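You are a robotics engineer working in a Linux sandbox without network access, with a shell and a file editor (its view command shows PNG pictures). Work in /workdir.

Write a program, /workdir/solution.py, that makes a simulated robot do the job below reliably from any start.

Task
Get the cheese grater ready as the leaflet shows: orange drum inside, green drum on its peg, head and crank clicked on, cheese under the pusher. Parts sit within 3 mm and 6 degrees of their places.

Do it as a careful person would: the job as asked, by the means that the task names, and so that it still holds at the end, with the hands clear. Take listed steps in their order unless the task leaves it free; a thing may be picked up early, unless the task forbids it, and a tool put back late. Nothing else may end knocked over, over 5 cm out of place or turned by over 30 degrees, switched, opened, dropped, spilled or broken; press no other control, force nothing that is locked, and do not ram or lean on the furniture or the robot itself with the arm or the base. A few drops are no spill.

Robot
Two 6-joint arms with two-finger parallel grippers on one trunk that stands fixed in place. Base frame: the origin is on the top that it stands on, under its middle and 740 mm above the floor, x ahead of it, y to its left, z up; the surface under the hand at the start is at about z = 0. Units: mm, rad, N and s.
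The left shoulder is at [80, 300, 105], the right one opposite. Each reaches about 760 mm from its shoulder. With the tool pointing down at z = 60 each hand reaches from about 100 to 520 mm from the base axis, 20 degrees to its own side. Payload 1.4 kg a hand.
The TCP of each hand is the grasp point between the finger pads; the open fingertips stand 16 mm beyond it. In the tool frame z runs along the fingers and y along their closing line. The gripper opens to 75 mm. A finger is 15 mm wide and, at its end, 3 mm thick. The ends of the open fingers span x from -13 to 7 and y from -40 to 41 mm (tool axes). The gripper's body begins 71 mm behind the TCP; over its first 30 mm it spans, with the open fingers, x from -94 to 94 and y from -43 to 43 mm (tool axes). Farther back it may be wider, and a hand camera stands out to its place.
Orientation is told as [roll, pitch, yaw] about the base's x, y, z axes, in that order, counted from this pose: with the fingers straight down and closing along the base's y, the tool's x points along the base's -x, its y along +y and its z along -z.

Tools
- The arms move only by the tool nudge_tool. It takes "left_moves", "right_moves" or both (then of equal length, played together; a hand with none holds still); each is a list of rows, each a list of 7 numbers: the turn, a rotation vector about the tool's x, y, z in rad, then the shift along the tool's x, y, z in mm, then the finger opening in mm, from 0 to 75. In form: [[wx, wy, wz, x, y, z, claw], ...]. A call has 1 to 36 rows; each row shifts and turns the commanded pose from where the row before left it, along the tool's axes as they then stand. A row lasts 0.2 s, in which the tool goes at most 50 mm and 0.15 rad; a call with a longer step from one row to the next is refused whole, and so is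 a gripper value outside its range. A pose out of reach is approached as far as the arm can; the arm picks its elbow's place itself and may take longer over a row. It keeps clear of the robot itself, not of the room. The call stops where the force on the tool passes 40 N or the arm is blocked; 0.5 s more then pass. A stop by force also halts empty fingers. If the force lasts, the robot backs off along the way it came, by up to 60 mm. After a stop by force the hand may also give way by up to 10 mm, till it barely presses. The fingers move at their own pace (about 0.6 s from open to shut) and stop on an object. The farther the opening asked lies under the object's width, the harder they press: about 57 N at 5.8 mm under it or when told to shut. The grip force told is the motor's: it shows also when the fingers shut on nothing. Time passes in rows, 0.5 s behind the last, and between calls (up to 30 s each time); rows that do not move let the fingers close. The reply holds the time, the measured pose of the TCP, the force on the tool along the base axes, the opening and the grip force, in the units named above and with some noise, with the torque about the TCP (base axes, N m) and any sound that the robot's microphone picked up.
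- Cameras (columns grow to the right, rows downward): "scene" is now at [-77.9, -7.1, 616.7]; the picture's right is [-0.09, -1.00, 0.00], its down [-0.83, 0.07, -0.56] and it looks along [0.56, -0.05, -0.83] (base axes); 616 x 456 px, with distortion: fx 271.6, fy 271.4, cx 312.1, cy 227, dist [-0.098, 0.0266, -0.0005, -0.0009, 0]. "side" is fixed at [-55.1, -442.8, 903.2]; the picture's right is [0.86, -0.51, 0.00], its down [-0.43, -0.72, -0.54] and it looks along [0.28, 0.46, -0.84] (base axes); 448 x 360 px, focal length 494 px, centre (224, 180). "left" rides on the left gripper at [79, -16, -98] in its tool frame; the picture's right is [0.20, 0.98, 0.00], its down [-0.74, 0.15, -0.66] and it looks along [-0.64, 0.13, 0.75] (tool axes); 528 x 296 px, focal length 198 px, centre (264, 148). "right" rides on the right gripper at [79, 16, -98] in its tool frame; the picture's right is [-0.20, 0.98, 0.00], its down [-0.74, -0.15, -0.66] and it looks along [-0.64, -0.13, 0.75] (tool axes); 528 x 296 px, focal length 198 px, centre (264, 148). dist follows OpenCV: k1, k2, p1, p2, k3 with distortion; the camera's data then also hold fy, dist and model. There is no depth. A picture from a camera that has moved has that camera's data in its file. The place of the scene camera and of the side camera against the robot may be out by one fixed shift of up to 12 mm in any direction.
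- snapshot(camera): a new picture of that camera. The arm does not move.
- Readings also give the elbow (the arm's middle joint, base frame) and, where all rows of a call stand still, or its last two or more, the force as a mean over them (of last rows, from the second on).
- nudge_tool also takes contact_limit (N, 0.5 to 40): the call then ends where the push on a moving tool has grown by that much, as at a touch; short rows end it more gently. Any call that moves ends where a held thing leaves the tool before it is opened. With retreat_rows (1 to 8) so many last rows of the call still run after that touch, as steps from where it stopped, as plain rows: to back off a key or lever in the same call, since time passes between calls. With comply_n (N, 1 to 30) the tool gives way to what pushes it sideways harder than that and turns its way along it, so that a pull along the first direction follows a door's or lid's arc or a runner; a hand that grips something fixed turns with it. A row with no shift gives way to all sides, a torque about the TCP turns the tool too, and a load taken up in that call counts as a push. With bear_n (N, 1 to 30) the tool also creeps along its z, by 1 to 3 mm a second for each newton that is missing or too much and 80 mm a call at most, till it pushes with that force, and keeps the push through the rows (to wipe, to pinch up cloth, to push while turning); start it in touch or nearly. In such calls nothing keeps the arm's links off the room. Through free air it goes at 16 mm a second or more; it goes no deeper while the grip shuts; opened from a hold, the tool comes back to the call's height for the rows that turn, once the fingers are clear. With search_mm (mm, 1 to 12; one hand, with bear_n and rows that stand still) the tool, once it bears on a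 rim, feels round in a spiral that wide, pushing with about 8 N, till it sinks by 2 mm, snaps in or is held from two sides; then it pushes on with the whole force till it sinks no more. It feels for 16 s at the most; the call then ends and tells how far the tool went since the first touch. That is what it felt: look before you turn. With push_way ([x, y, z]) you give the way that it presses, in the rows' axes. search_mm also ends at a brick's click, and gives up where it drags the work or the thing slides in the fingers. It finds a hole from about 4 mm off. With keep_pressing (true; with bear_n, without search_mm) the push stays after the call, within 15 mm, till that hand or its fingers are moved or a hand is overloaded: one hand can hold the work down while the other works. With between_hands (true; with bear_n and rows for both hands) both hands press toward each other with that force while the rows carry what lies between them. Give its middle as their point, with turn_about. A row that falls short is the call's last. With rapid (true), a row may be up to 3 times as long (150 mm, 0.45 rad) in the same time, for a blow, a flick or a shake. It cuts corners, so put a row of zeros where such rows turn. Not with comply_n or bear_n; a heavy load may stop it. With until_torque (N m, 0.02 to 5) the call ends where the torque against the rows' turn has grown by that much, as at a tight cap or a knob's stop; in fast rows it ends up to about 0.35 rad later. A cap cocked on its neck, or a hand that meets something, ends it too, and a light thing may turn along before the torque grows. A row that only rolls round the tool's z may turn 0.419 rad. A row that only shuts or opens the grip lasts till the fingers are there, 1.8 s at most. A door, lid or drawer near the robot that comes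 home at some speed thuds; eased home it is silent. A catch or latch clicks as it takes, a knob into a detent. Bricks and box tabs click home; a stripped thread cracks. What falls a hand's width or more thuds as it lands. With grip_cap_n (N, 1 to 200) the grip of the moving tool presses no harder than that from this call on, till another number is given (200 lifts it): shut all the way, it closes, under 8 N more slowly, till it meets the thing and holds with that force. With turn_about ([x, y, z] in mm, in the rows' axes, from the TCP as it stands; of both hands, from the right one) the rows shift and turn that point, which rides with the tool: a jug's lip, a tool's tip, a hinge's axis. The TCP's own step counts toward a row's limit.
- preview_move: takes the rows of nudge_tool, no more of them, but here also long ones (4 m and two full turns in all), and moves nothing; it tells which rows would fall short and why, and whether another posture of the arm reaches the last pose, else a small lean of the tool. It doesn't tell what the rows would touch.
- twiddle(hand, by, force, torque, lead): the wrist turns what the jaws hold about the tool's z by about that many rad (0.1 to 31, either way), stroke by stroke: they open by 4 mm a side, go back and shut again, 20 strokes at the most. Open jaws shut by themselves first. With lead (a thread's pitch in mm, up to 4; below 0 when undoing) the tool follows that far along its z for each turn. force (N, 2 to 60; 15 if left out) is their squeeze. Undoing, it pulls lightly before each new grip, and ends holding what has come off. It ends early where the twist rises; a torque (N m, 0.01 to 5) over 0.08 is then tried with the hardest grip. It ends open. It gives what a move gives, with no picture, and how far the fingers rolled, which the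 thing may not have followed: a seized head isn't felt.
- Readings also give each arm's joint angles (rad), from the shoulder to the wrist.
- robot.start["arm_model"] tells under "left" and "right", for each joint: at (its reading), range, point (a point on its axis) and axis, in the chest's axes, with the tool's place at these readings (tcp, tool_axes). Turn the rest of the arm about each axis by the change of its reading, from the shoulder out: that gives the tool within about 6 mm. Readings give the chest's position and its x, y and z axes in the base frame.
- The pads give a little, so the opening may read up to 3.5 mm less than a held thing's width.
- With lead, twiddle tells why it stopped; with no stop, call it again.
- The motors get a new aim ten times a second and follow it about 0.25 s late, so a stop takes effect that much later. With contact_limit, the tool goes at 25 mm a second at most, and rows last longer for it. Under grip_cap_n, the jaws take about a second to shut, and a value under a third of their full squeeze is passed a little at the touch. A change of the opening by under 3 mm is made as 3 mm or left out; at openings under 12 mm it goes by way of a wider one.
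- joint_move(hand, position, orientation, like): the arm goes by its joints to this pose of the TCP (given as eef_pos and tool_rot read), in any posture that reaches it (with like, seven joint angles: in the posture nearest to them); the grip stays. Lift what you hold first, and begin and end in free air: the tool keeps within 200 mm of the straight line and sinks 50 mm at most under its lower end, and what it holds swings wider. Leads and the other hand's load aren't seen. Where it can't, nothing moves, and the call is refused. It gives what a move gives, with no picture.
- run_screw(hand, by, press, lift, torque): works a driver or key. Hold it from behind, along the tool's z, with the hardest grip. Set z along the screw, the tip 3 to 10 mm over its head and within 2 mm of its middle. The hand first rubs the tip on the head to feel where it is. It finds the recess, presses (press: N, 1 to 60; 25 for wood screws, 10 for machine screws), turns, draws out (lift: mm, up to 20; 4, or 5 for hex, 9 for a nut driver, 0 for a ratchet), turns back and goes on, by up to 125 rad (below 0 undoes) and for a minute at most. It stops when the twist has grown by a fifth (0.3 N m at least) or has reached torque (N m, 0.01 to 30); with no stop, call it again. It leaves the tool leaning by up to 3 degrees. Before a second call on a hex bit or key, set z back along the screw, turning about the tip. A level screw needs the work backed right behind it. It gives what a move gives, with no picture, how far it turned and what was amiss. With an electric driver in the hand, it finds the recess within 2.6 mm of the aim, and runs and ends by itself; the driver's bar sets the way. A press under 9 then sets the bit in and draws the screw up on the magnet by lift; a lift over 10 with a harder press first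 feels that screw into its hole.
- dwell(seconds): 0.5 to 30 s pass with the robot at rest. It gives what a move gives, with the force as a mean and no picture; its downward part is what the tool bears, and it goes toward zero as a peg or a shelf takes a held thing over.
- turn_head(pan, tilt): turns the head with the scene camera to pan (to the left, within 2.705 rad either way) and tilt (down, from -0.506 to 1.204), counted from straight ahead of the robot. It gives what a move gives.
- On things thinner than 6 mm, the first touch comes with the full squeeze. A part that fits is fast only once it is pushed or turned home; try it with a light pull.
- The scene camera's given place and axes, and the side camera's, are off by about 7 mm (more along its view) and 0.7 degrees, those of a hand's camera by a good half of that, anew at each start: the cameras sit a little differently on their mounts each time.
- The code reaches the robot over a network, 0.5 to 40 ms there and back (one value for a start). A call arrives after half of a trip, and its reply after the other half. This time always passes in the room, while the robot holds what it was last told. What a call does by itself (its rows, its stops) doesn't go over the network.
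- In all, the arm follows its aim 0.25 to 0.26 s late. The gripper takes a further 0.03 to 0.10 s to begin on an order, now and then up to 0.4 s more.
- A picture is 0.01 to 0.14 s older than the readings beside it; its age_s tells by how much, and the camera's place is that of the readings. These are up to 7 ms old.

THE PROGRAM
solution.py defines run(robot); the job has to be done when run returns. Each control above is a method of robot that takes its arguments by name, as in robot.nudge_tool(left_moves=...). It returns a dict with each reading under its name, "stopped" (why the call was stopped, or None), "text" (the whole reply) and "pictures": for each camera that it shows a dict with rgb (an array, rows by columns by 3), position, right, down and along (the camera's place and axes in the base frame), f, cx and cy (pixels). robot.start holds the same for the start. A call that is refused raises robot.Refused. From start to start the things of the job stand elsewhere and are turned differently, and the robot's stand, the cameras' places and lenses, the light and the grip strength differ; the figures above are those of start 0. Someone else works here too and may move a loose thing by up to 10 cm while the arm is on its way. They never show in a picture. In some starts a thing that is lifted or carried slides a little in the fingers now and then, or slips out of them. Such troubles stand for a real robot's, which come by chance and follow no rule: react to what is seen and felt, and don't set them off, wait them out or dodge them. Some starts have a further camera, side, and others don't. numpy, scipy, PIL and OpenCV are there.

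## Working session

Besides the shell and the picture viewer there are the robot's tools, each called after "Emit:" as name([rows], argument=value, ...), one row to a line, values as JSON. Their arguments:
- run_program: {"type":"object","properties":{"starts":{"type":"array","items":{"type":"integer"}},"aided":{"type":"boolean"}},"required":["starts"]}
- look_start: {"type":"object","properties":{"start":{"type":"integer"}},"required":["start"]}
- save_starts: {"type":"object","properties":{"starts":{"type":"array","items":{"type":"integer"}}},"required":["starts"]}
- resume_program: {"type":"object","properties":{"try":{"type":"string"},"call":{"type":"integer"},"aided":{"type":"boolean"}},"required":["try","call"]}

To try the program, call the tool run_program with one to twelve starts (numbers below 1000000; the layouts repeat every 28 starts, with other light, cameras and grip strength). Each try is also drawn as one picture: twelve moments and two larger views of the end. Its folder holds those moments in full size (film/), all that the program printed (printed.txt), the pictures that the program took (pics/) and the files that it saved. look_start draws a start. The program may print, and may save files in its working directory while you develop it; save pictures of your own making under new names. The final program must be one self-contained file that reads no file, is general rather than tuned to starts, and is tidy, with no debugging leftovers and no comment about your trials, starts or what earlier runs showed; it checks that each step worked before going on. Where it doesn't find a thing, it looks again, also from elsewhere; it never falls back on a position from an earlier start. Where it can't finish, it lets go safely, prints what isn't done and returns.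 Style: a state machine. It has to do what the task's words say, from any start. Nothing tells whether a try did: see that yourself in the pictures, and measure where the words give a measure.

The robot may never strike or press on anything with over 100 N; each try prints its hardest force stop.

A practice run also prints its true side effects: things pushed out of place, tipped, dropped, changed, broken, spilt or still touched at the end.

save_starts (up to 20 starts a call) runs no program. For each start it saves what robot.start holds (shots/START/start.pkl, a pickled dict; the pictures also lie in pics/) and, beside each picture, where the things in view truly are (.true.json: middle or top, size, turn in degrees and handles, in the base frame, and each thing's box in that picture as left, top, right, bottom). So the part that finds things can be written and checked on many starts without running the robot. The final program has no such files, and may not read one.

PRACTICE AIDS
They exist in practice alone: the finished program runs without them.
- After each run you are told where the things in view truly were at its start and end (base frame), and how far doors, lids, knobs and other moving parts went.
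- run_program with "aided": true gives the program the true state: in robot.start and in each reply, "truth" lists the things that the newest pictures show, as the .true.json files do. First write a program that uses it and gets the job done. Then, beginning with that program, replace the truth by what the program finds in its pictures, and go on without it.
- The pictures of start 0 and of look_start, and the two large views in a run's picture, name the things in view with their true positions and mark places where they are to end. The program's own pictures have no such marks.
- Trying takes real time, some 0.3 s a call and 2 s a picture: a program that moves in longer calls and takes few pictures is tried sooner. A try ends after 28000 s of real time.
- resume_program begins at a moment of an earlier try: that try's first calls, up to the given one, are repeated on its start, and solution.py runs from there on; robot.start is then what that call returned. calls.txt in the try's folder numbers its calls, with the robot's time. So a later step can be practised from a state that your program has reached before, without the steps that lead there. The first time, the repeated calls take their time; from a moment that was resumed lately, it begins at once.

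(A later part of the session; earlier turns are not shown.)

```bash
cd /workdir && cat p/70_skills.py
```

```text
# ---------------------------------------------------------------- looking and moving


class Observer(Body):
    """The robot with its picture of the world."""

    def __init__(self, robot):
        super().__init__(robot)
        self.world, self.doubted, self.locked = World(self.fixed_cameras), set(), set()
        self.world.follow(self.postures())

    def send(self, rows, **options):
        """Moves, and notes whether what the hands hold was heard to click on or to pop off."""
        try:
            super().send(rows, **options)
        finally:
            self.world.follow(self.postures())
            held = {name for name in self.world.local if self.world.parent[name] in HANDS}
            if "snap" in self.heard or "click" in self.heard:
                self.locked |= held
            elif "pop" in self.heard:
                self.locked -= held

    def misses(self, name, score, least):
        """Whether too few of a part's edges were found. One that sits in another part may be hidden by it."""
        return score.share < least and (score.count > 40 or self.world.parent[name] not in SHAPES)

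    def look(self, cameras, watched=()):
        """Brings the world up to date. The watched parts have to be seen where they are thought to be."""
        lost = []
        for chosen in (cameras, self.gains):
            pictures = self.pictures(chosen)
            self.world.follow(self.postures())
            for name in watched:
                if name in lost or not (self.world.carrier(name) and in_seat(self.world, name)):
                    reconsider(self.world, pictures, name, name in lost)
            scores = self.world.update(pictures, watched)
            self.doubted -= {name for name, score in scores.items() if score.share > FAIR_FIT}
            self.doubted |= {name for name, score in scores.items()
                             if name in SEATS and score.count > 40 and score.share < 0.2}
            lost = [name for name in watched if self.misses(name, scores[name], POOR_FIT)]
            if not lost:
                return
        self.doubted.update(lost)
        raise Trouble(f"the {lost[0]} is not where it was")

    def trim(self, hand):
        """After a move through free air: allows for what the joints fell short by."""
        arm = self.arms[hand]
        arm.find_aim()
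        arm.trim = np.clip(arm.trim + 0.6 * (arm.goal - arm.q), -0.06, 0.06)

    def travel(self, hand, q, floor=0.0):
        """Takes an arm to a posture by a free way."""
        arm, space = self.arms[hand], Space(self.world, hand)
        space.floor = max(space.floor, floor)
        corners = [arm.q, *space.route(arm.q, q, max(arm.width, arm.claw))]
        arm.find_aim()
        arm.trim = np.zeros(6)
        speed = 0.8 if len(space.load) else 1
        self.play({hand: np.vstack([paced(hand, leg, speed) for leg in zip(corners, corners[1:])])})
        self.trim(hand)
        arm.adrift = False

    def joints(self, hand, tools):
        q = Space(self.world, hand).joints_leaning(tools)
        if joint_room(q).min() < -0.03:
            raise Trouble(f"a pose is out of the {hand} arm's reach")
        return np.clip(q, JOINT_LOW + 0.015, JOINT_HIGH - 0.015)

    def glide(self, hand, tool, speed=0.35, touch=False):
        """Takes the tool to a pose in a straight line."""
        now = self.world.pose(hand)
        step = to_step(inv(now) @ tool)
        corners = self.joints(hand, np.array([now @ from_step(step * share) for share in np.linspace(0, 1, 6)]))
        self.play({hand: paced(hand, corners, speed)})
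        if not touch:
            self.trim(hand)

    def draw(self, hand, offset, speed):
        """Shifts the tool by an offset, or by as much of it as is free and within reach."""
        space, tools = Space(self.world, hand), shift(np.outer(np.linspace(0, 1, 13), offset)) @ self.world.pose(hand)
        q = space.joints_leaning(tools)
        room = space.clearance(q, self.arms[hand].width)
        free = (joint_room(q) > -0.02) & (room > min(0, room[0]) - 3)
        self.glide(hand, tools[np.cumprod(free[1:]).sum()], speed)

    def park(self, hand):
        if not is_parked(hand, self.arms[hand].q):
            self.travel(hand, PARKED * MIRROR[hand])

    def park_both(self):
        """An arm that is hemmed in by the other one gets a second turn after it."""
        with suppress(Trouble):
            self.park("left")
        self.park("right")
        self.park("left")

    def overview(self, variant):
        """Pictures of the whole table from all cameras; each variant looks from other places."""
        pictures, rng = [], np.random.default_rng(variant)
        self.park_both()
        for hand in HANDS:
            for k, q in enumerate(OVERVIEWS * MIRROR[hand]):
                elsewhere = rng.normal(size=6) * 40 / JOINT_LEVERS if variant else 0
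                q = np.clip(q + elsewhere, JOINT_LOW + 0.1, JOINT_HIGH - 0.1)
                if Space(self.world, hand).clearance(q[None], OPEN)[0] > 14:
                    self.arms[hand].claw = 14 if 0 < k < len(OVERVIEWS) - 1 else OPEN
                    with suppress(NoWay):
                        self.travel(hand, q, TALLEST_PART)
                        pictures += self.pictures([hand])
            self.park(hand)
        return pictures + self.pictures(self.fixed_cameras)

    def refresh(self, pictures):
        """Checks all things against an overview and searches it for those that have moved or are missing."""
        world = self.world
        scores = world.update(pictures, list(world.local.keys() - SCENERY))
        for name in SHAPES:
            if name in world.local.keys() - self.locked - {"leaflet"}:
                if self.misses(name, scores[name], POOR_FIT if world.parent[name] else FAIR_FIT):
                    world.forget(name)
        for name in SHAPES:
            if name not in world.local and not world.parent.get(name) and locate(world, pictures, name):
                world.accept(world.fit(pictures, world.family(name), first=0.3)[0])
                if in_seat(world, name):
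                    world.attach(name, SEATS[name].host)
                if name in SEATS:
                    farthest = apply(world.pose(name), SHAPES[name].mesh.vertices)[:, :2].max(0)
                    world.walls = np.maximum(world.walls, farthest + WALL_MARGIN)
        self.doubted = set()


# ---------------------------------------------------------------- handling the parts

LONG_STRIDE, SHORT_STRIDE = 13, 3


class Worker(Observer):
    """The robot with its skills: gripping, carrying, fitting and letting go."""

    def tool_for(self, move, T):
        """The tool's pose that puts the held part at T, with the hand turned about as planned."""
        held = inv(self.world.pose(move.hand)) @ self.world.pose(move.name)
        return SHAPES[move.name].twin_near(T, move.target @ move.grip.pose @ held) @ inv(held)

    def grip(self, move):
        """Brings the open fingers round a part by eye and shuts them."""
        name, hand, arm, shape = move.name, move.hand, self.arms[move.hand], SHAPES[move.name]

        def aim():
            if np.any(np.array(shape.mismatch(self.world.pose(name), move.source)) > (15, 0.2)):
                raise Trouble(f"the {name} has moved")
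            return shape.twin_near(self.world.pose(name), move.source) @ move.grip.pose

        arm.claw = move.grip.opening
        self.travel(hand, self.joints(hand, aim() @ BACK))
        for back, leeway in ((BACK, (6, 3, 10)), (SAME, (2, 1.2, 2))):
            for attempt in range(4):
                if attempt or back is BACK:
                    self.look([hand], [name])
                if (abs(inv(aim() @ back) @ self.world.pose(hand))[:3, 3] < leeway).all():
                    break
                self.glide(hand, aim() @ back)
        if (abs(inv(aim()) @ self.world.pose(hand))[:3, 3] > (6, 4, 6)).any():
            raise Trouble(f"the fingers do not get round the {name}")
        self.set_claw(hand, 0, shape.squeeze)
        self.world.loosen(name, spread(1.5 * DEG, 1))
        if not -min(5, 0.7 * move.grip.width) < arm.width - move.grip.width < 2.6:
            raise Trouble(f"the fingers missed the {name}")
        self.world.attach(name, hand)

    def carries(self, move):
        return self.world.carrier(move.name) == move.hand and self.arms[move.hand].width > 0.4 * move.grip.width

    def lift(self, move):
        """Takes up the gripped part's weight and raises it, or draws it out of its seat."""
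        name, hand, arm = move.name, move.hand, self.arms[move.hand]
        up = Z * max(0, LIFT + move.source[2, 3] - SHAPES[name].twin_near(self.world.pose(name), move.source)[2, 3])
        if in_seat(self.world, name, 15):
            distance = SEATS[name].depth + SEATS[name].lead - standing_out(self.world, name)[1]
            up = way_out(name, place_of(self.world, name)) * distance
        arm.force, arm.force_at = Z * SHAPES[name].weight, apply(self.world.local[name], SHAPES[name].mesh.centre)
        self.draw(hand, up, 0.25)
        self.world.loosen(name, spread(DEG, 0.5) * max(1, SHAPES[name].weight / 2))

    def put_down(self, move):
        """Lowers the held part, which hangs over its target, till it stands there."""
        for height, speed in ((10, 0.35), (-2.5, 0.12)):
            with suppress(Trouble):
                self.look([move.hand], [move.name])
            self.glide(move.hand, self.tool_for(move, shift(0, 0, height) @ move.target), speed, touch=height < 0)

    def sink(self, hand):
        """Lowers the hand till its load meets what lies below."""
        space, drops = Space(self.world, hand), np.arange(0, 400, 2)
        tools = shift(np.outer(drops, -Z)) @ self.world.pose(hand)
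        touching = space.gaps(apply(tools, space.load[:, :3]), 0).min(1) < 0
        self.draw(hand, -Z * drops[touching.argmax()], 0.15)

    def relax(self, hands):
        """Takes the push off the hands and lets them rest where they are."""
        for hand in hands:
            held = [name for name in self.world.local if self.world.carrier(name) == hand]
            self.arms[hand].force = Z * sum(SHAPES[name].weight for name in held)
        with suppress(Stopped):
            self.play({hand: [self.arms[hand].q] for hand in hands})

    def let_go(self, move):
        """Opens the fingers and backs off. Fingers that cannot open are first drawn up from where they are wedged."""
        name, hand, arm = move.name, move.hand, self.arms[move.hand]
        self.world.attach(name, SEATS[name].host if move.seated and in_seat(self.world, name) else None)
        self.relax([hand])
        for opening in (min(move.grip.width + 4, move.grip.opening), move.grip.opening):
            self.set_claw(hand, opening)
        if self.world.parent[name] and SEATS[name].short:
            self.world.local[name] = SEATS[name].pose
        self.world.loosen(name, spread(2 * DEG, 1.5))
        if arm.width < move.grip.opening - 10:
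            self.set_claw(hand, max(arm.width - 1, 0))
            self.draw(hand, 20 * Z, 0.2)
        self.draw(hand, -STAND_OFF * self.world.pose(hand)[:3, 2], 0.4)

    def carry_stand(self, move, track):
        """Carries the stand low along a track, holding it level, and sets it down at its end."""
        self.glide(move.hand, self.tool_for(move, shift(0, 0, STAND_LIFT) @ track[0]), 0.25)
        self.look([move.hand], ["stand"])
        tools = [self.tool_for(move, shift(0, 0, STAND_LIFT) @ T) for T in track]
        corners = self.joints(move.hand, np.array([self.world.pose(move.hand), *tools]))
        self.play({move.hand: paced(move.hand, corners, 0.7)})
        self.trim(move.hand)
        self.put_down(move)

    def tool_at_seat(self, move, distance):
        place = place_of(self.world, move.name)
        return self.tool_for(move, shift(way_out(move.name, place) * distance) @ place)

    def watch(self, move, eye):
        """Brings the free hand's camera to where it sees the seat's mouth from another side than a camera at `eye`."""
        seat, other, place = SEATS[move.name], OTHER[move.hand], place_of(self.world, move.name)
        out, end = way_out(move.name, place), self.tool_at_seat(move, seat.short)
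        mouth = apply(place, seat.tip) + out * (seat.depth + 15)
        sight = unit(mouth - eye[:3, 3])
        busy = Space(self.world, move.hand).joints(np.array([end, end @ BACK]))
        view = plan_view(self.world, other, mouth, [out, sight - out * (sight @ out)], busy)
        if view is not None:
            self.arms[other].claw = OPEN
            with suppress(NoWay):
                self.travel(other, view)

    def approach_seat(self, move):
        """Brings the held part before its seat."""
        seat = SEATS[move.name]
        self.travel(move.hand, self.joints(move.hand, self.tool_at_seat(move, seat.depth + seat.lead)))
        self.world.shake(move.name, CREEP, 1)

    def line_up(self, move):
        """Brings the held part just before the mouth of its seat, by eye."""
        seat = SEATS[move.name]
        for gap in (12, 9, 7, 6, 6):
            self.glide(move.hand, self.tool_at_seat(move, seat.depth + gap), 0.2)
            self.look(HANDS, [move.name, seat.host])
            aside, out = standing_out(self.world, move.name)
            if norm(aside) < seat.slack and out < seat.depth + 11:
                break

    def push(self, move, force, brace):
        """Sets the force with which the held part is pushed toward its seat and a bracing hand pushes back."""
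        T, shape, tip = self.world.pose(move.name), SHAPES[move.name], SEATS[move.name].tip
        out = way_out(move.name, place_of(self.world, move.name))
        point = apply(T, tip) + out * (out @ T[:3, :3] @ (shape.mesh.centre - tip))
        forces = {move.hand: Z * shape.weight - out * force, **({brace.hand: out * (force + 1)} if brace else {})}
        for hand, value in forces.items():
            self.arms[hand].force, self.arms[hand].force_at = value, apply(inv(self.world.pose(hand)), point)

    def wiggle(self, move, tool, radius):
        """Circles the held part across its way in, and twists it a little, about a pose of the tool."""
        tip = apply(self.world.pose(move.name), SEATS[move.name].tip)
        out, t = way_out(move.name, place_of(self.world, move.name)), np.linspace(0, 1, 34)
        steps = np.c_[np.outer(np.sin(17 * t) * 0.7 * DEG, out), apply(aligning(Z, out) @ turn("z", 24 * t), X)]
        steps *= np.interp(t, (0, 0.85, 1), (0, radius, 0))[:, None]
        self.play({move.hand: self.joints(move.hand, np.array([about(tip, from_step(step)) @ tool for step in steps]))})

    def feed(self, move, brace=None):
        """Slides the lined-up part in step by step. Where it sticks, it is wiggled and pushed harder.

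        Tells whether it has got home or, if it is to slide home by its own weight, well into its seat.
        """
        name, seat = move.name, SEATS[move.name]
        out, stride, force, stalls = standing_out(self.world, name)[1], LONG_STRIDE, 0, 0
        while stalls < 3:
            entered = out < seat.depth - 4
            goal = max(out - stride, min(out - 1, -2) if seat.push else seat.short)
            tool = self.tool_at_seat(move, goal)
            self.push(move, force, brace)
            with suppress(Stopped):
                self.glide(move.hand, tool, 0.12, touch=True)
                if stride == SHORT_STRIDE and name not in self.locked:
                    self.wiggle(move, tool, 1.5 if entered else 3 + stalls)
            if not self.carries(move):
                raise Trouble(f"the {name} has slipped out of the fingers")
            self.world.shake(name, CREEP, force / 10)
            self.look(HANDS, [name, seat.host])
            before, (aside, out) = out, standing_out(self.world, name)
            if name in self.locked if name in CLICK_ON else out < seat.short + 1.2 and (seat.push or norm(aside) < 1.2):
                return True
            if norm(aside) > 4.2 * seat.slack:
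                return False
            stride = LONG_STRIDE if out < goal + 2 and not force else SHORT_STRIDE
            if stride == LONG_STRIDE and not seat.push:
                self.trim(move.hand)
            if out > before - 1.2:
                most = seat.push if entered else min(seat.push, 4)
                force, stalls = min(most, 1.4 * force + 2.5), stalls + (force >= most)
        given_way = standing_out(self.world, brace.name)[1] if brace else 0
        return out + given_way < (seat.near - 0.5 if seat.push else seat.depth - 7)

    def insert(self, move, brace):
        """Lines the held part up and feeds it in till it is home, if need be anew and watched from another side."""
        other = OTHER[move.hand]
        self.look(HANDS, [move.name, SEATS[move.name].host])
        for attempt in range(5):
            if not can_still_seat(self.world, move):
                raise Trouble(f"the {move.name} has shifted too far in the fingers")
            if brace and standing_out(self.world, brace.name)[1] > 1.5:
                self.feed(brace)
                self.relax([other])
            if not brace and attempt in (2, 4):
                self.watch(move, self.world.pose(other) @ CAMERA[other])
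            self.line_up(move)
            home = self.feed(move, brace)
            if SEATS[move.name].push:
                self.relax([each.hand for each in (move, brace) if each])
            if home:
                return
        raise Trouble(f"the {move.name} does not go home")
```

```bash
cd /workdir && cat p/80_job.py p/60_space.py
```

```text
# ---------------------------------------------------------------- the job

MOST_TROUBLES, MOST_MOVES = 14, 45


class Job:
    """The state machine: each state does its work and returns the next state."""

    def __init__(self, robot):
        self.worker = Worker(robot)
        self.move = self.brace = self.track = None
        self.placed, self.shunned = set(), {name: [] for name in SHAPES}
        self.troubles = self.moves = self.searches = 0

    @property
    def world(self):
        return self.worker.world

    def run(self):
        state = self.rise
        while state:
            try:
                state = state()
            except Trouble as trouble:
                self.troubles += 1
                print(f"{state.__name__}: {trouble}")
                state = self.recover if self.troubles < MOST_TROUBLES + 3 else self.report

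    def is_done(self, name):
        """Whether a part has clicked on or is seen to sit in its place."""
        if name in self.worker.locked:
            return True
        if not in_seat(self.world, name) or name in CLICK_ON.keys() - self.placed:
            return False
        aside, out = standing_out(self.world, name)
        angle = SHAPES[name].mismatch(self.world.pose(name), place_of(self.world, name))[1]
        return out < SEATS[name].near and (name == "cheese" or norm(aside) < 4 and angle < 6 * DEG)

    def rise(self):
        """Lifts both hands straight up from between the things, leaning them outward to reach the height."""
        paths = {}
        for hand, arm in self.worker.arms.items():
            T = forward(hand, arm.q)
            axis = unit(cross(T[:3, 3] - BASE[hand][:3, 3], Z))
            tools = [about(T[:3, 3], from_step([*(axis * z / 400), 0, 0, z])) @ T for z in range(0, 121, 30)]
            paths[hand] = paced(hand, inverse(hand, np.array(tools)))
        self.worker.play(paths)
        return self.survey

    def survey(self):
        """Looks the table over. As long as something is missing, each new look is from other places."""
        pictures = self.worker.overview(self.searches)
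        if "stand" in self.world.local:
            self.worker.refresh(pictures)
        else:
            self.worker.world = find_everything(self.worker.fixed_cameras, pictures)
        missing = SHAPES.keys() - self.world.local.keys()
        self.searches = self.searches + 1 if missing else 0
        if missing:
            raise Trouble("not found: " + ", ".join(sorted(missing)))
        return self.choose

    def choose(self):
        """Decides on the next pick and place."""
        todo = [name for name in SEATS if not self.is_done(name)]
        self.move, self.moves = None, self.moves + 1
        if not todo or self.moves > MOST_MOVES or self.troubles >= MOST_TROUBLES:
            return self.finish
        if self.worker.doubted:
            return self.survey
        plan = StandPlan(None, [self.world.pose("stand")], [])
        if "head" in todo and site_cost(self.world, self.world.pose("stand")) > 3:
            plan = plan_stand(self.world)
        self.move, self.track = plan.move, plan.track
        in_the_way = plan.blockers or list(hemmed_in(self.world, todo, plan.track[-1]))
        if in_the_way:
            self.move = plan_or_make_room(self.world, in_the_way[0], self.shunned, plan.track)
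        elif not plan.move:
            self.move = plan_or_make_room(self.world, todo[0], self.shunned)
        return self.take

    def take(self):
        """Grips and lifts the chosen part and checks that it has come along."""
        self.worker.park(OTHER[self.move.hand])
        self.worker.grip(self.move)
        self.worker.lift(self.move)
        self.worker.look([self.move.hand], [self.move.name])
        return self.fit if self.move.seated else self.set_aside

    def set_aside(self):
        """Puts the held part on the table: the stand at its site, others out of the way or ready for a new grip."""
        worker, move = self.worker, self.move
        worker.park(OTHER[move.hand])
        if move.name == "stand":
            worker.carry_stand(move, self.track)
        else:
            worker.travel(move.hand, worker.joints(move.hand, worker.tool_for(move, shift(0, 0, LIFT) @ move.target)))
            worker.put_down(move)
        return self.release

    def fit(self):
        """Puts the held part into its seat, while the other hand watches or holds against the push."""
        worker, move = self.worker, self.move
        worker.approach_seat(move)
        if CLICK_ON.get(move.name):
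            self.brace = plan_brace(self.world, CLICK_ON[move.name], OTHER[move.hand])
            worker.grip(self.brace)
        else:
            worker.watch(move, worker.tool_at_seat(move, SEATS[move.name].short) @ CAMERA[move.hand])
        worker.insert(move, self.brace)
        self.placed.add(move.name)
        return self.release

    def release(self):
        """Lets go and checks that the part has stayed where it was put."""
        worker, move = self.worker, self.move
        worker.let_go(move)
        self.move = None
        if self.brace:
            worker.feed(self.brace)
            worker.let_go(self.brace)
            self.brace = None
        if move.target is not move.source:
            self.shunned[move.name].clear()
        worker.look(HANDS, [move.name])
        return self.choose

    def recover(self):
        """Frees the hands after trouble. A part that is still held goes back to its old place or straight down."""
        worker, move, brace = self.worker, self.move, self.brace
        worker.relax(HANDS)
        if brace:
            self.brace = None
            worker.let_go(brace)
        if move:
            self.shunned[move.name].append((move.hand, move.grip))
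            if worker.carries(move) and not (move.seated and self.is_done(move.name)):
                if move.name in SEATS and move.target is not move.source and move.source[2, 3] < 90:
                    self.move = plan_return(self.world, move)
                    worker.lift(move)
                    return self.set_aside
                with suppress(Trouble):
                    worker.sink(move.hand)
            self.move = None
            worker.let_go(move)
        return self.survey if self.troubles < MOST_TROUBLES else self.finish

    def finish(self):
        self.worker.park_both()
        return self.report

    def report(self):
        todo = [name for name in SEATS if not self.is_done(name)]
        print("Not done: " + ", ".join(todo) if todo else "The grater is ready.")


# ---------------------------------------------------------------- free space and routes

MIRROR = {hand: np.array([s, 1, 1, 1, s, s]) for hand, s in SIDE.items()}
PARKED = np.array([-0.1, -0.67, 1.7, 1.42, 0.12, -0.82])
UPWARD = np.array([0, -0.35, -0.25, 0, 0, 0])
OVERVIEWS = np.array([(0.14, 0.3, 1.28, 1.42, -0.6, 1.9), (-1.04, -0.3, 1.69, 1.42, -0.21, 0.91),
                      (-1.18, -0.33, 1.67, 1.42, 0.63, -1.89), (-0.43, -0.18, 0.99, 1.33, -0.14, -1.65),
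                      (-0.42, 0.33, 0.81, 1.09, -0.5, -1.9), (-0.38, -0.7, 2.02, 1.42, 0.66, -1.9), PARKED])
NEAREST_WALLS, WALL_MARGIN = np.array([660.0, 430]), 12.0
TALLEST_PART, LEAST_WRIST_REACH, PARKING_ROOM = 160.0, 40.0, 25.0


def is_parked(hand, q):
    return abs(q - PARKED * MIRROR[hand]).max() < 0.1


def ball_gaps(points, balls):
    """Distance from each point to the nearest of some balls."""
    points, centres = np.float32(points), np.float32(balls[..., :3])
    squares = (norm(points)[..., None] ** 2 + norm(centres)[..., None, :] ** 2
               - 2 * points @ np.swapaxes(centres, -1, -2))
    return (np.sqrt(np.maximum(squares, 0)) - np.float32(balls[..., None, :, 3])).min(-1)


def part_balls(name, T):
    return np.c_[apply(T, SHAPES[name].points), np.full(len(SHAPES[name].points), 2)]


class Space:
    """One arm's true kinematics and all that is in its way; `other` is the other arm's posture, if not as now."""

    def __init__(self, world, hand, other=None):
        self.hand, self.base, self.zero = hand, world.base(hand), world.joint_errors(hand, world.postures[hand])[0]
        self.things = {name: world.pose(name) for name in world.local if world.carrier(name) != hand}
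        self.floor, self.walls = (0, world.walls - WALL_MARGIN) if self.things else (TALLEST_PART, NEAREST_WALLS)
        self.load = np.vstack([np.zeros((0, 4)), *[part_balls(name, inv(world.pose(hand)) @ world.pose(name))
                                                   for name in world.local if world.carrier(name) == hand]])
        self.balls = TRUNK_BALLS
        self.avoid_other(world, world.postures[OTHER[hand]].q if other is None else other)

    def avoid_other(self, world, q):
        hand = OTHER[self.hand]
        centres, radii = robot_balls(hand, q + world.error(hand, "zero"), hand_balls(hand, world.postures[hand].width))
        radii = radii + PARKING_ROOM * is_parked(hand, q)
        self.balls = np.vstack([self.balls, np.c_[apply(world.base(hand), centres), radii]])

    def but(self, **things):
        """The same space with some things elsewhere, or gone where the pose is None."""
        space = copy(self)
        space.things = {name: T for name, T in {**self.things, **things}.items() if T is not None}
        return space

    def joints(self, tools):
        return inverse(self.hand, inv(self.base) @ tools) - self.zero

    def joints_leaning(self, tools):
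        """Joint angles for tool poses, with the tool leaning outward where the wrist cannot bend far enough."""
        q = self.joints(tools)
        pivot = shift(tools[..., :3, 3]) @ turn("z", q[..., 0])
        lean = np.clip(1.6 * (JOINT_HIGH[3] - 0.045 - q[..., 3]), -0.2, 0)
        return self.joints(pivot @ turn("y", lean) @ inv(pivot) @ tools)

    def tool(self, q):
        return self.base @ forward(self.hand, q + self.zero)

    def gaps(self, points, radii, close=()):
        """Room around balls. Things that may come close, and the table with its board, seem several times as far."""
        flat, radii = points.reshape(-1, 3), np.broadcast_to(radii, points.shape[:-1]).ravel()
        gaps = np.minimum((flat[:, 2] - self.floor - radii) * (4 if "board" in close else 1),
                          (self.walls - flat[:, :2]).min(1) - radii)
        for name, T in self.things.items():
            shape = SHAPES[name]
            near = np.flatnonzero((abs(apply(inv(T), flat) - shape.mesh.centre) - shape.mesh.half).max(1) - radii < 60)
            room = shape.distance(T, flat[near]) - radii[near]
            gaps[near] = np.minimum(gaps[near], room * (4 if name in close else 1))
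        return gaps.reshape(points.shape[:-1])

    def clearance(self, q, opening, close=(), loaded=False):
        """Least room around the arm for each row of joint angles."""
        in_tool = hand_balls(self.hand, opening)
        centres, radii = robot_balls(self.hand, q + self.zero, np.vstack([in_tool, self.load]) if loaded else in_tool)
        centres = apply(self.base, centres)
        upper, tool = len(ARM_BALLS[1]), sum(map(len, ARM_BALLS.values()))
        own = np.dstack([centres[:, :upper + 3], np.broadcast_to(radii[:upper + 3], (len(q), upper + 3))])
        wrist = link_frames(self.hand, q * (0, 1, 1, 1, 1, 1))[4][:, 0, 3] - BASE[self.hand][0, 3]
        as_read = apply(forward(self.hand, q), in_tool[..., :3])
        as_read[..., 1] = abs(as_read[..., 1])
        return np.min([wrist - LEAST_WRIST_REACH, self.gaps(centres[:, upper - 2:], radii[upper - 2:], close).min(1),
                       (ball_gaps(centres[:, upper - 1:], self.balls) - radii[upper - 1:]).min(1),
                       (ball_gaps(centres[:, tool:], own) - radii[tool:]).min(1),
                       (ARM_FOOT.distance(BASE["left"], as_read).T - in_tool[..., 3]).min(1)], axis=0)

    def route(self, start, goal, opening):
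        """Corners of a way for the arm and its load that keeps well clear of things, except where its ends do not."""
        rng, ends = np.random.default_rng(0), np.array([start, goal])
        room_at_ends = self.clearance(ends, opening, loaded=True)

        def toll(a, b):
            q = np.linspace(a, b, int(joint_distance(a, b) / 12) + 3)
            room = self.clearance(q, opening, loaded=True)
            needed = (room_at_ends - 2 + margin / 150 * joint_distance(q[:, None], ends)).min(1)
            return np.inf if (room < np.minimum(needed, margin)).any() else np.maximum(50 - room, 0).sum() * 0.8

        def scatter(count, width):
            nodes = start + rng.uniform(-0.2, 1.2, (count, 1)).clip(0, 1) * (goal - start)
            nodes += rng.uniform(0.1, 1, (count, 1)) * rng.normal(UPWARD, width / JOINT_LEVERS, (count, 6))
            return np.clip(nodes, JOINT_LOW + 0.06, JOINT_HIGH - 0.06)

        raised = self.joints_leaning(np.vstack([shift(0, 0, up) @ self.tool(ends) @ shift(0, 0, -back)
                                                for up, back in ((40, 0), (90, 0), (0, 50))]))
        raised = np.clip(raised, JOINT_LOW + 0.04, JOINT_HIGH - 0.04)
        usual = np.vstack([raised, PARKED * MIRROR[self.hand], scatter(60, 90)])
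        usual = usual[self.clearance(usual, opening, loaded=True) > 12]
        for margin, hard in ((20, False), (20, True), (10, True)):
            nodes = explore(ends, scatter(700, 300), toll) if hard else usual
            corners = cheapest_way(np.vstack([ends, *nodes]), toll)
            if corners is not None:
                return corners
        raise NoWay(f"no free way for the {self.hand} arm")


def explore(ends, targets, toll):
    """Grows trees of free ways from both ends toward the targets; returns the nodes of the first two ways that meet."""
    def nearest(tree, q):
        return tree[joint_distance(np.array([way[-1] for way in tree]), q).argmin()]

    trees = [[[end]] for end in ends]
    for target in targets:
        trees.reverse()
        way = nearest(trees[0], target)
        node = way[-1] + (target - way[-1]) * 130 / max(130, joint_distance(target, way[-1]))
        if toll(way[-1], node) < np.inf:
            trees[0].append(way + [node])
            other = nearest(trees[1], node)
            if toll(node, other[-1]) < np.inf:
                return [*way[1:], node, *other[1:]]
    return []


def cheapest_way(nodes, toll):
    """The nodes that lead from the first to the second. A leg's toll is asked only once it lies on the best way."""
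    costs = joint_distance(nodes[:, None], nodes) + 120
    asked, best = np.zeros(costs.shape, bool), (np.inf, None)
    for attempt in range(250):
        total, before = dijkstra(costs, indices=0, return_predecessors=True)
        if total[1] >= best[0] or (attempt > 40 and best[1] is not None):
            break
        way = [1]
        while way[0] != 0:
            way.insert(0, before[way[0]])
        for a, b in zip(way, way[1:]):
            if not asked[a, b]:
                asked[a, b] = asked[b, a] = True
                costs[a, b] = costs[b, a] = costs[a, b] + toll(nodes[a], nodes[b])
        best = min(best, (costs[way[:-1], way[1:]].sum(), nodes[way[1:]]), key=lambda option: option[0])
    return best[1]
```

```bash
cd /workdir && cat dev/tail.py; head -5 runs/041_start176/calls.txt; grep -n -i -B3 -A25 'left the tool' runs/041_start176/calls.txt | cut -c1-200 | head -80
```

```text
# ---- dev only
np.set_printoptions(precision=1,suppress=True,linewidth=200)
TN={'grater stand':'stand','catch cup':'cup','coarse drum':'orange drum','fine drum':'green drum','cheddar cube':'cheese','food pusher':'pusher','grater head':'head','grater crank':'crank','short beech board':'board','cheese grater leaflet':'leaflet'}
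NT={v:k for k,v in TN.items()}
def fmt(v): return '('+' '.join(f'{x:.1f}' for x in np.ravel(v))+')'
MOST_TROUBLES=11
def run(robot):
    import builtins,sys
    global print
    resumed=robot.start['clock']>1
    if resumed:
        robot.start['pictures']={}
        for c in ('scene','right','left','side'):
            with suppress(Exception): robot.start['pictures'][c]=robot.snapshot(camera=c)['pictures'][c]
    F=open('trace.txt','w'); rec=Recorder(robot); snaps=[]; t0=time.process_time()
    def log(*a): builtins.print(*a,file=F,flush=True)
    def print(*a):
        log('!!',*a)
        if 'ROBOT' not in str(a[0]): builtins.print(*a)
    def versus(w,n):
        t=rec.truth.get(NT[n]); s=''
        if n not in w.local: return ' unknown'
        T=w.pose(n); c=apply(T,SHAPES[n].mesh.centre)
        if n in SEATS and SEATS[n].host in w.local:
            a,o=standing_out(w,n); ang=SHAPES[n].mismatch(T,place_of(w,n))[1]/DEG
            if norm(a)<25 and o<150:
                s+=f' aside{fmt(a)} out {o:.1f} ang {ang:.1f}'
                h=rec.truth.get(NT[SEATS[n].host])
                if t and h:
                    H=shift(h['centre'])@turn('z',h['yaw']*DEG)@shift(-SHAPES[SEATS[n].host].mesh.centre)
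                    s+=' TRUE'+fmt(t['centre']-apply(H@SEATS[n].pose,SHAPES[n].mesh.centre))
        if t:
            per={'board':180,'pusher':180,'cheese':90}.get(n,360)
            dy=0 if SHAPES[n].round else (heading(T)/DEG-t['yaw']+per/2)%per-per/2
            tilt=angle_between(T[:3,2],Z)/DEG if n!='cheese' else math.acos(min(1,abs(T[2,:3]).max()))/DEG
            s+=f' err{fmt(c-t["centre"])} dyaw {dy:.1f} tilt {tilt:.1f}/{t["tilt"]:.0f}'
        return s
    def snap(tag,pictures):
        snaps.append((tag,len(rec.log)-1,pickle.dumps({**vars(job.world),'postures':{h:tuple(p) for h,p in job.world.postures.items()}}),
                      [(p.camera,p.index,{h:tuple(v) for h,v in p.postures.items()}) for p in pictures]))
    pi=Picture.__init__
    def pinit(self,*a): pi(self,*a); self.index=max(i for i in range(max(0,len(rec.log)-5),len(rec.log)) if self.camera in rec.log[i][2]["pictures"])
    Picture.__init__=pinit
    up=World.update
    def update(self,pictures,watched):
        snap('before '+','.join(watched),pictures); sc=up(self,pictures,watched); snap('after',pictures)
        low=' '.join(f'{n}:{s.share:.2f}/{s.count:.0f}' for n,s in sc.items() if n not in watched and s.count>25 and s.share<.4)
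        for k,n in enumerate(watched): log(f'  [{len(rec.log)-1}] {n} {sc[n].share:.2f}/{sc[n].count:.0f}'+versus(self,n)+(' LOW '+low if low and not k else ''))
        return sc
    World.update=update
    fe=find_everything
    def fe2(f,p):
        job.worker.world=w=fe(f,p)
        for n in SEATS if resumed else ():
            if in_seat(w,n):
                w.attach(n,SEATS[n].host)
                if n=='head': job.worker.locked.add(n)
        snap('after',p)
        for n in SHAPES: log('  found',n,versus(w,n))
        log('  walls',w.walls)
        return w
    globals()['find_everything']=fe2
    def wrapm(cls,name,pre):
        f=getattr(cls,name)
        def g(self,*a,**k):
            pre(self,*a,**k); return f(self,*a,**k)
        g.__name__=name; setattr(cls,name,g)
    def state(name):
        def pre(self):
            m=self.move
            log(f'{name.upper()} [{len(rec.log)-1}] t={rec.clock:.0f} cpu={time.process_time()-t0:.0f}'+(f' {m.name} {m.hand} seated={m.seated} cost {m.cost:.1f} w{m.grip.width:.0f} at{fmt(m.grip.pose[:3,3])} z{fmt((m.source@m.grip.pose)[:3,2])}->{fmt((m.target@m.grip.pose)[:3,2])} {fmt(m.source[:3,3])}->{fmt(m.target[:3,3])}' if name=='take' else ''))
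        wrapm(Job,name,pre)
    for n,f in list(vars(Job).items()):
        if callable(f) and f.__code__.co_argcount==1 and n not in ('run','todo'): state(n)
    wrapm(Worker,'push',lambda s,m,f,b: log(f'    push {f:.1f}') if f else 0)
    wrapm(Worker,'line_up',lambda s,m: log('    line up'))
    sd=Body.send
    def send(self,rows,**o):
        try: sd(self,rows,**o)
        finally:
            r=rec.log[-1][2]
            for h in rows:
                if norm(self.arms[h].force_now)>2 and self.arms[h].force_now[2]<5: log('      ft',h,r.get(h+'_ft_force'),r.get(h+'_ft_torque'),'want',fmt(-self.arms[h].force_now))
    Body.send=send
    events=[]; depth=[0]
    def ev(name):
        f=getattr(World,name)
        def g(self,*a):
            if not depth[0] and name!='update' and snaps and self is job.world: events.append((len(snaps),name,({h:tuple(p) for h,p in a[0].items()},) if name=='follow' else a))
            depth[0]+=1
            try: return f(self,*a)
            finally: depth[0]-=1
        setattr(World,name,g)
    for n in ('follow','attach','loosen','shake','update','put','forget'): ev(n)
    trims=[]
    wrapm(Observer,'trim',lambda s,h: trims.append((len(rec.log)-1,h,sys._getframe(2).f_code.co_name,*[getattr(s.arms[h],k).copy() for k in ('goal','q','way','aim','trim')],s.arms[h].load(s.arms[h].q),own_weight_torques(h,s.arms[h].q))))
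    sc_=Body.set_claw
    def set_claw(self,hand,opening,*a,**k):
        sc_(self,hand,opening,*a,**k); log(f'  [{len(rec.log)-1}] claw {hand} {opening:.0f} -> {self.arms[hand].width} force {rec.log[-1][2].get(hand+"_finger_force")}')
    Body.set_claw=set_claw
    try:
        job=Job(rec)
        if resumed: job.rise=job.survey
        job.run()
    except Exception: log(traceback.format_exc()); print(traceback.format_exc()[-200:])
    finally:
        for n in SEATS: log('  END',n,versus(job.world,n))
        builtins.print(f'calls {len(rec.log)} clock {rec.clock:.0f} cpu {time.process_time()-t0:.0f}')
        pickle.dump((rec.log,snaps),open('log.pkl','wb')); pickle.dump(events,open('events.pkl','wb')); pickle.dump(trims,open('trims.pkl','wb'))
1 2.0 s nudge_tool
2 4.9 s nudge_tool
3 7.7 s nudge_tool
4 14.2 s nudge_tool
5 14.2 s snapshot
```

```bash
cd /workdir && cat p/30_body.py; cat dev/fake2.py; ls dev
```

```text
# ---------------------------------------------------------------- driving the arms

STIFFNESS = np.array([80.0, 80, 80, 10, 10, 10])
# How far friction makes each joint trail its aim, and how that grows with each N m that it bears.
FRICTION_LAG, LAG_PER_TORQUE = np.array([(3.9, 4.2, 4.2, 10, 7.3, 5.9), (1.2, 1.33, 1.0, 0, 6, 6)]) / 1000
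FORCE_STEP, MOST_ROWS = 2.0, 36
Posture = namedtuple("Posture", "q way width torque")


class Trouble(Exception):
    """A step did not go as planned."""


class Stopped(Trouble):
    """The robot cut a move short."""


class NoWay(Trouble):
    """The planner sees no way to do something."""


class Arm:
    """One arm's readings, and what it has been told: joint angles, opening, and the force it is to exert."""

    def __init__(self, hand, reading):
        self.hand, self.way, self.trim = hand, np.zeros(6), np.zeros(6)
        self.force, self.force_now, self.force_at = np.zeros(3), np.zeros(3), np.zeros(3)
        self.mounts = []
        self.read(reading)
        self.aim, self.goal, self.claw, self.adrift = self.q, self.q, min(OPEN, self.width), False

    def read(self, reading):
        tool = shift(reading[self.hand + "_eef_pos"])
        tool[:3, :3] = Rotation.from_euler("xyz", reading[self.hand + "_tool_rot"]).as_matrix() @ TOOL_DOWN[:3, :3]
        by_joints = joints_from_reading(self.hand, reading[self.hand + "_joint angles"])
        self.q = by_joints + 0.7 * np.clip(inverse(self.hand, tool) - by_joints, -0.004, 0.004)
        self.width = reading[self.hand + "_grip_width"]

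    def read_camera(self, camera):
        """The pose that comes with a picture is newer than the readings. All of them together tell the mount."""
        self.mounts.append(to_step(inv(forward(self.hand, self.q) @ CAMERA[self.hand]) @ camera))
        self.q = inverse(self.hand, camera @ inv(CAMERA[self.hand] @ from_step(np.mean(self.mounts, axis=0))))

    def load(self, q):
        return joint_torques(self.hand, q, self.force_now, apply(forward(self.hand, q), self.force_at))

    def posture(self):
        return Posture(self.q, self.way, self.width, own_weight_torques(self.hand, self.q) - self.load(self.q))

    def find_aim(self):
        """A stop under load leaves the robot's aim somewhere off the reading. In free air the arm shows where it is."""
        resting = self.q + self.way * FRICTION_LAG + self.load(self.q) / STIFFNESS
        if self.adrift and joint_distance(self.aim, resting) > 14:
            self.aim, self.goal, self.trim = resting, self.q, np.zeros(6)

    def row_to(self, before, q):
        """The row that brings the soft joints to q against friction and load."""
        self.goal, self.way = q, np.clip(self.way + (q - before) / 0.003, -1, 1)
        missing = self.force - self.force_now
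        self.force_now = self.force_now + unit(missing) * min(norm(missing), FORCE_STEP)
        lag = FRICTION_LAG + LAG_PER_TORQUE * abs(own_weight_torques(self.hand, q) - self.load(q))
        aim = q + self.way * lag + self.load(q) / STIFFNESS + self.trim
        aim = np.clip(aim, JOINT_LOW + 0.012, JOINT_HIGH - 0.012)
        while True:
            step = to_step(inv(forward(self.hand, self.aim)) @ forward(self.hand, aim))
            if norm(step[:3]) < 0.149 and norm(step[3:]) < 49.5:
                self.aim = aim
                return [*map(float, step), float(self.claw)]
            aim = aim + 0.1 * (self.aim - aim)


def paced(hand, corners, speed=1.0):
    """Joint angles, one set a row, along straight lines through the corners, starting and ending gently."""
    fine = np.vstack([np.linspace(a, b, 16)[:-1] for a, b in zip(corners, corners[1:])] + [corners[-1]])
    tools = forward(hand, fine)
    steps = to_step(inv(tools[:-1]) @ tools[1:])
    turned, shifted, bent = norm(steps[:, :3]), norm(steps[:, 3:]), abs(np.diff(fine, axis=0)).max(1)
    rows = np.max([turned / 0.125, shifted / 38, bent / 0.18], axis=0)
    along = np.r_[0, np.cumsum(rows + 1e-9)] / speed
    n = int(along[-1] + 3) if along[-1] > 0.4 else 1
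    pace = np.minimum(np.minimum(np.arange(1, n + 1), np.arange(n, 0, -1)), 3)
    marks = np.cumsum(pace) / pace.sum() * along[-1]
    return np.column_stack([np.interp(marks, along, column) for column in fine.T])


class Body:
    """The robot's controls."""

    def __init__(self, robot):
        self.robot, self.heard = robot, ""
        self.arms = {hand: Arm(hand, robot.start) for hand in HANDS}
        self.gains = {camera: balancing_gains(data["rgb"]) for camera, data in robot.start["pictures"].items()}
        self.fixed_cameras = [camera for camera in self.gains if camera not in HANDS]

    def postures(self):
        return {hand: arm.posture() for hand, arm in self.arms.items()}

    def send(self, rows, **options):
        """One call of nudge_tool. Raises Stopped if it was cut short."""
        self.heard = ""
        try:
            reply = self.robot.nudge_tool(**{hand + "_moves": moves for hand, moves in rows.items()}, **options)
        except self.robot.Refused as refusal:
            raise Trouble(f"a move was refused: {refusal}") from None
        self.heard, stop = str(reply.get("heard")), reply["stopped"]
        for hand, arm in self.arms.items():
            arm.read(reply)
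            if reply["stopped"] or any(key.startswith(hand) and "reach" in key for key in reply):
                if not stop and joint_distance(arm.q, arm.goal) > 20:
                    stop = f"the {hand} arm fell short"
                arm.aim, arm.goal, arm.force_now, arm.adrift = arm.q, arm.q, np.zeros(3), True
        if stop:
            raise Stopped(stop)

    def play(self, paths):
        """Runs the arms through their lists of joint angles together, while their forces build up, and rests a row."""
        ramps = {hand: [arm.goal] * math.ceil(norm(arm.force - arm.force_now) / FORCE_STEP - 0.01)
                 for hand, arm in self.arms.items()}
        n = max(map(len, [*paths.values(), *ramps.values()])) + 1
        paths = {hand: np.vstack([self.arms[hand].q, path, *[path[-1]] * (n - len(path))])
                 for hand, path in {**ramps, **paths}.items() if len(path)}
        for first in range(0, n, MOST_ROWS):
            self.send({hand: [self.arms[hand].row_to(*path[k:k + 2]) for k in range(first, min(n, first + MOST_ROWS))]
                       for hand, path in paths.items()})

    def set_claw(self, hand, opening, squeeze=200):
        self.arms[hand].claw = float(opening)
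        self.send({hand: [[0, 0, 0, 0, 0, 0, float(opening)]] * 3}, grip_cap_n=squeeze)

    def pictures(self, cameras):
        shots = {camera: self.robot.snapshot(camera=camera)["pictures"][camera] for camera in cameras}
        for hand in shots.keys() & HANDS:
            self.arms[hand].read_camera(camera_pose(shots[hand]))
        return [Picture(camera, data, self.gains[camera], self.postures()) for camera, data in shots.items()]


"""planner test on shuffled layouts with a mover: fake2.py from to"""
import fake
from fake import *
base=fake.world_of
def settle(w,n,T):
    """put on table or board, leaning if on the edge; None if it collides"""
    sh=SHAPES[n]; B=w.pose('board'); c=apply(T,sh.mesh.centre); T=shift(*c[:2],0)@sh.laid(shift(-T[:3,3])@T)
    P=np.vstack([sh.mesh.vertices,sh.mesh.surface_samples(300)[0]])
    e=lambda p:Prism.beyond(*(abs(apply(inv(B),np.atleast_2d(p)))-SHAPES['board'].mesh.half).T[:2])
    Q=apply(T,P)
    if e(c)[0]<-4: T=shift(0,0,12)@T
    elif (e(Q[Q[:,2]<12])<0).any():
        if n not in('cheese','crank','pusher'): return
        g=unit([e(c+X)[0]-e(c)[0],e(c+Y)[0]-e(c)[0],0])
        for a in range(0,30):
            T2=about(c,from_step([*(cross(Z,g)*a*DEG),0,0,0]))@T; Q=apply(T2,P); T2=shift(0,0,-Q[:,2].min())@T2; Q=apply(T2,P)
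            if not (e(Q[Q[:,2]<11.5])<0).any(): break
        else: return
        T=T2
    Q=apply(T,P)
    for o in w.local:
        if o not in(n,'board') and SHAPES[o].distance(w.pose(o),Q).min()<10: return
    if (Q[:,:2]>w.walls-15).any() or Q[:,0].min()<50 or ARM_FOOT.distance(BASE['left'],np.c_[Q[:,0],abs(Q[:,1]),Q[:,2]]).min()<-4 or norm(Q[:,:2]).min()<70 or Q[:,1].min()<-590: return
    return T
def world_of(seed,fixed):
    rng=np.random.default_rng(seed); w=base(seed%28,fixed)
    for n in SEATS: w.local.pop(n)
    D=shift(*rng.uniform(-1,1,2)*(15,40),0)
    for n in w.local: w.local[n]=D@w.local[n]
    w.walls+=D[:2,3]; w.local['stand']=about(w.local['stand'][:3,3],turn('z',rng.uniform(0,7)))@w.local['stand']
    for n in sorted(SEATS,key=lambda n:-SHAPES[n].mesh.radius):
        T=None
        while T is None:
            o=base(int(rng.integers(28)),fixed); T=w.pose('board')@inv(SHAPES['board'].twin_near(o.pose('board'),w.pose('board')))@o.pose(n)
            sh=SHAPES[n]; r=max([*sh.rests,*( [sh.rests[k]@t for k in range(len(sh.rests)) for t in sh.twins])],key=lambda r:r[2,:3]@T[2,:3])
            c=apply(T,sh.mesh.centre)
            T=settle(w,n,shift(*(c[:2]+rng.uniform(-40,40,2)),0)@turn('z',rng.uniform(0,7))@r)
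        w.put(n,T,spread(0,0))
    return w
def one2(seed):
    fake.world_of=lambda s,f: world_of(seed,f); rng=np.random.default_rng(seed+1); victim=[list(SEATS)[rng.integers(7)]]
    def choose(j):
        nx=ch(j)
        if j.move and j.move.name in victim:
            n=victim.pop(); w=j.world
            for _ in range(50):
                T=settle(w,n,shift(apply(turn('z',rng.uniform(0,7)),X*rng.uniform(45,100)))@w.pose(n))
                if T is not None and abs(T[2,3]-w.pose(n)[2,3])<1: w.put(n,T,spread(0,0)); print('*',end=''); return ch(j)
        return nx
    Job.choose=choose; t=fake.one(seed%28); os.rename(f'/tmp/fw{seed%28}.pkl',f'/tmp/fw{seed}.pkl')
    return f'{seed}: '+t
ch=Job.choose
if __name__=='__main__':
    a=[int(a) for a in sys.argv[1:]]
    for t in Pool(int(os.environ.get('J',2))).imap(one2,range(*a) if len(a)==2 else a): print(t,end='',flush=True)
all0.png
all1.png
ard.py
armfit.py
ba.pkl
ba.py
build.sh
cmd_drift.py
cmp.out
cmpv.sh
cmpw.sh
dr.py
e.py
e039.txt
e1.py
e2.py
e3.py
e4.py
e5.py
e6.py
e7.py
e8.py
ed.py
endpics.py
ends.sh
f2.out
fake.old
fake.out
fake.py
fake2.py
feeds.py
final_039.py
find.sh
find2.py
fric.py
fw.py
grip.py
guard.py
j1.py
j2.py
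j3.py
j4.py
j5.py
j6.py
j7.py
lag.pkl
lagdata.py
layouts.py
lean.py
lib.py
lint.py
lying.pkl
meas.py
meet.py
mont.py
mount.py
movers.py
nf.py
ov0.py
p_023
p_026
p_027
p_028
p_029
p_030
p_031
p_032
p_033
p_037
p_038
p_039
plib.py
plot.py
prof
rank.py
reach.py
rec.py
replay.py
rlib.py
seg.py
shapes.py
sol_023.py
st.py
stands.py
starts_rgb.pkl
survey_opt.py
sweep.py
t.out
t.pkl
t.py
t1.py
t10.py
t11.py
t2.py
t3.py
t4.py
t5.py
t6.py
t7.pkl
t7.py
t8.py
t9.py
t_find.py
tail.py
tail_guard.py
tail_survey.py
top.py
tr.sh
tune.py
v.png
v1.png
v2.png
vlib.py
w0.pkl
w1.pkl
w12.pkl
w14.pkl
w16.pkl
w19.pkl
w2.pkl
w20.pkl
w24.pkl
w4.pkl
w7.pkl
w73.py
w8.pkl
w9.pkl
wall.py
wb0.py
wb1.py
wb2.py
whole.py
why.py
```

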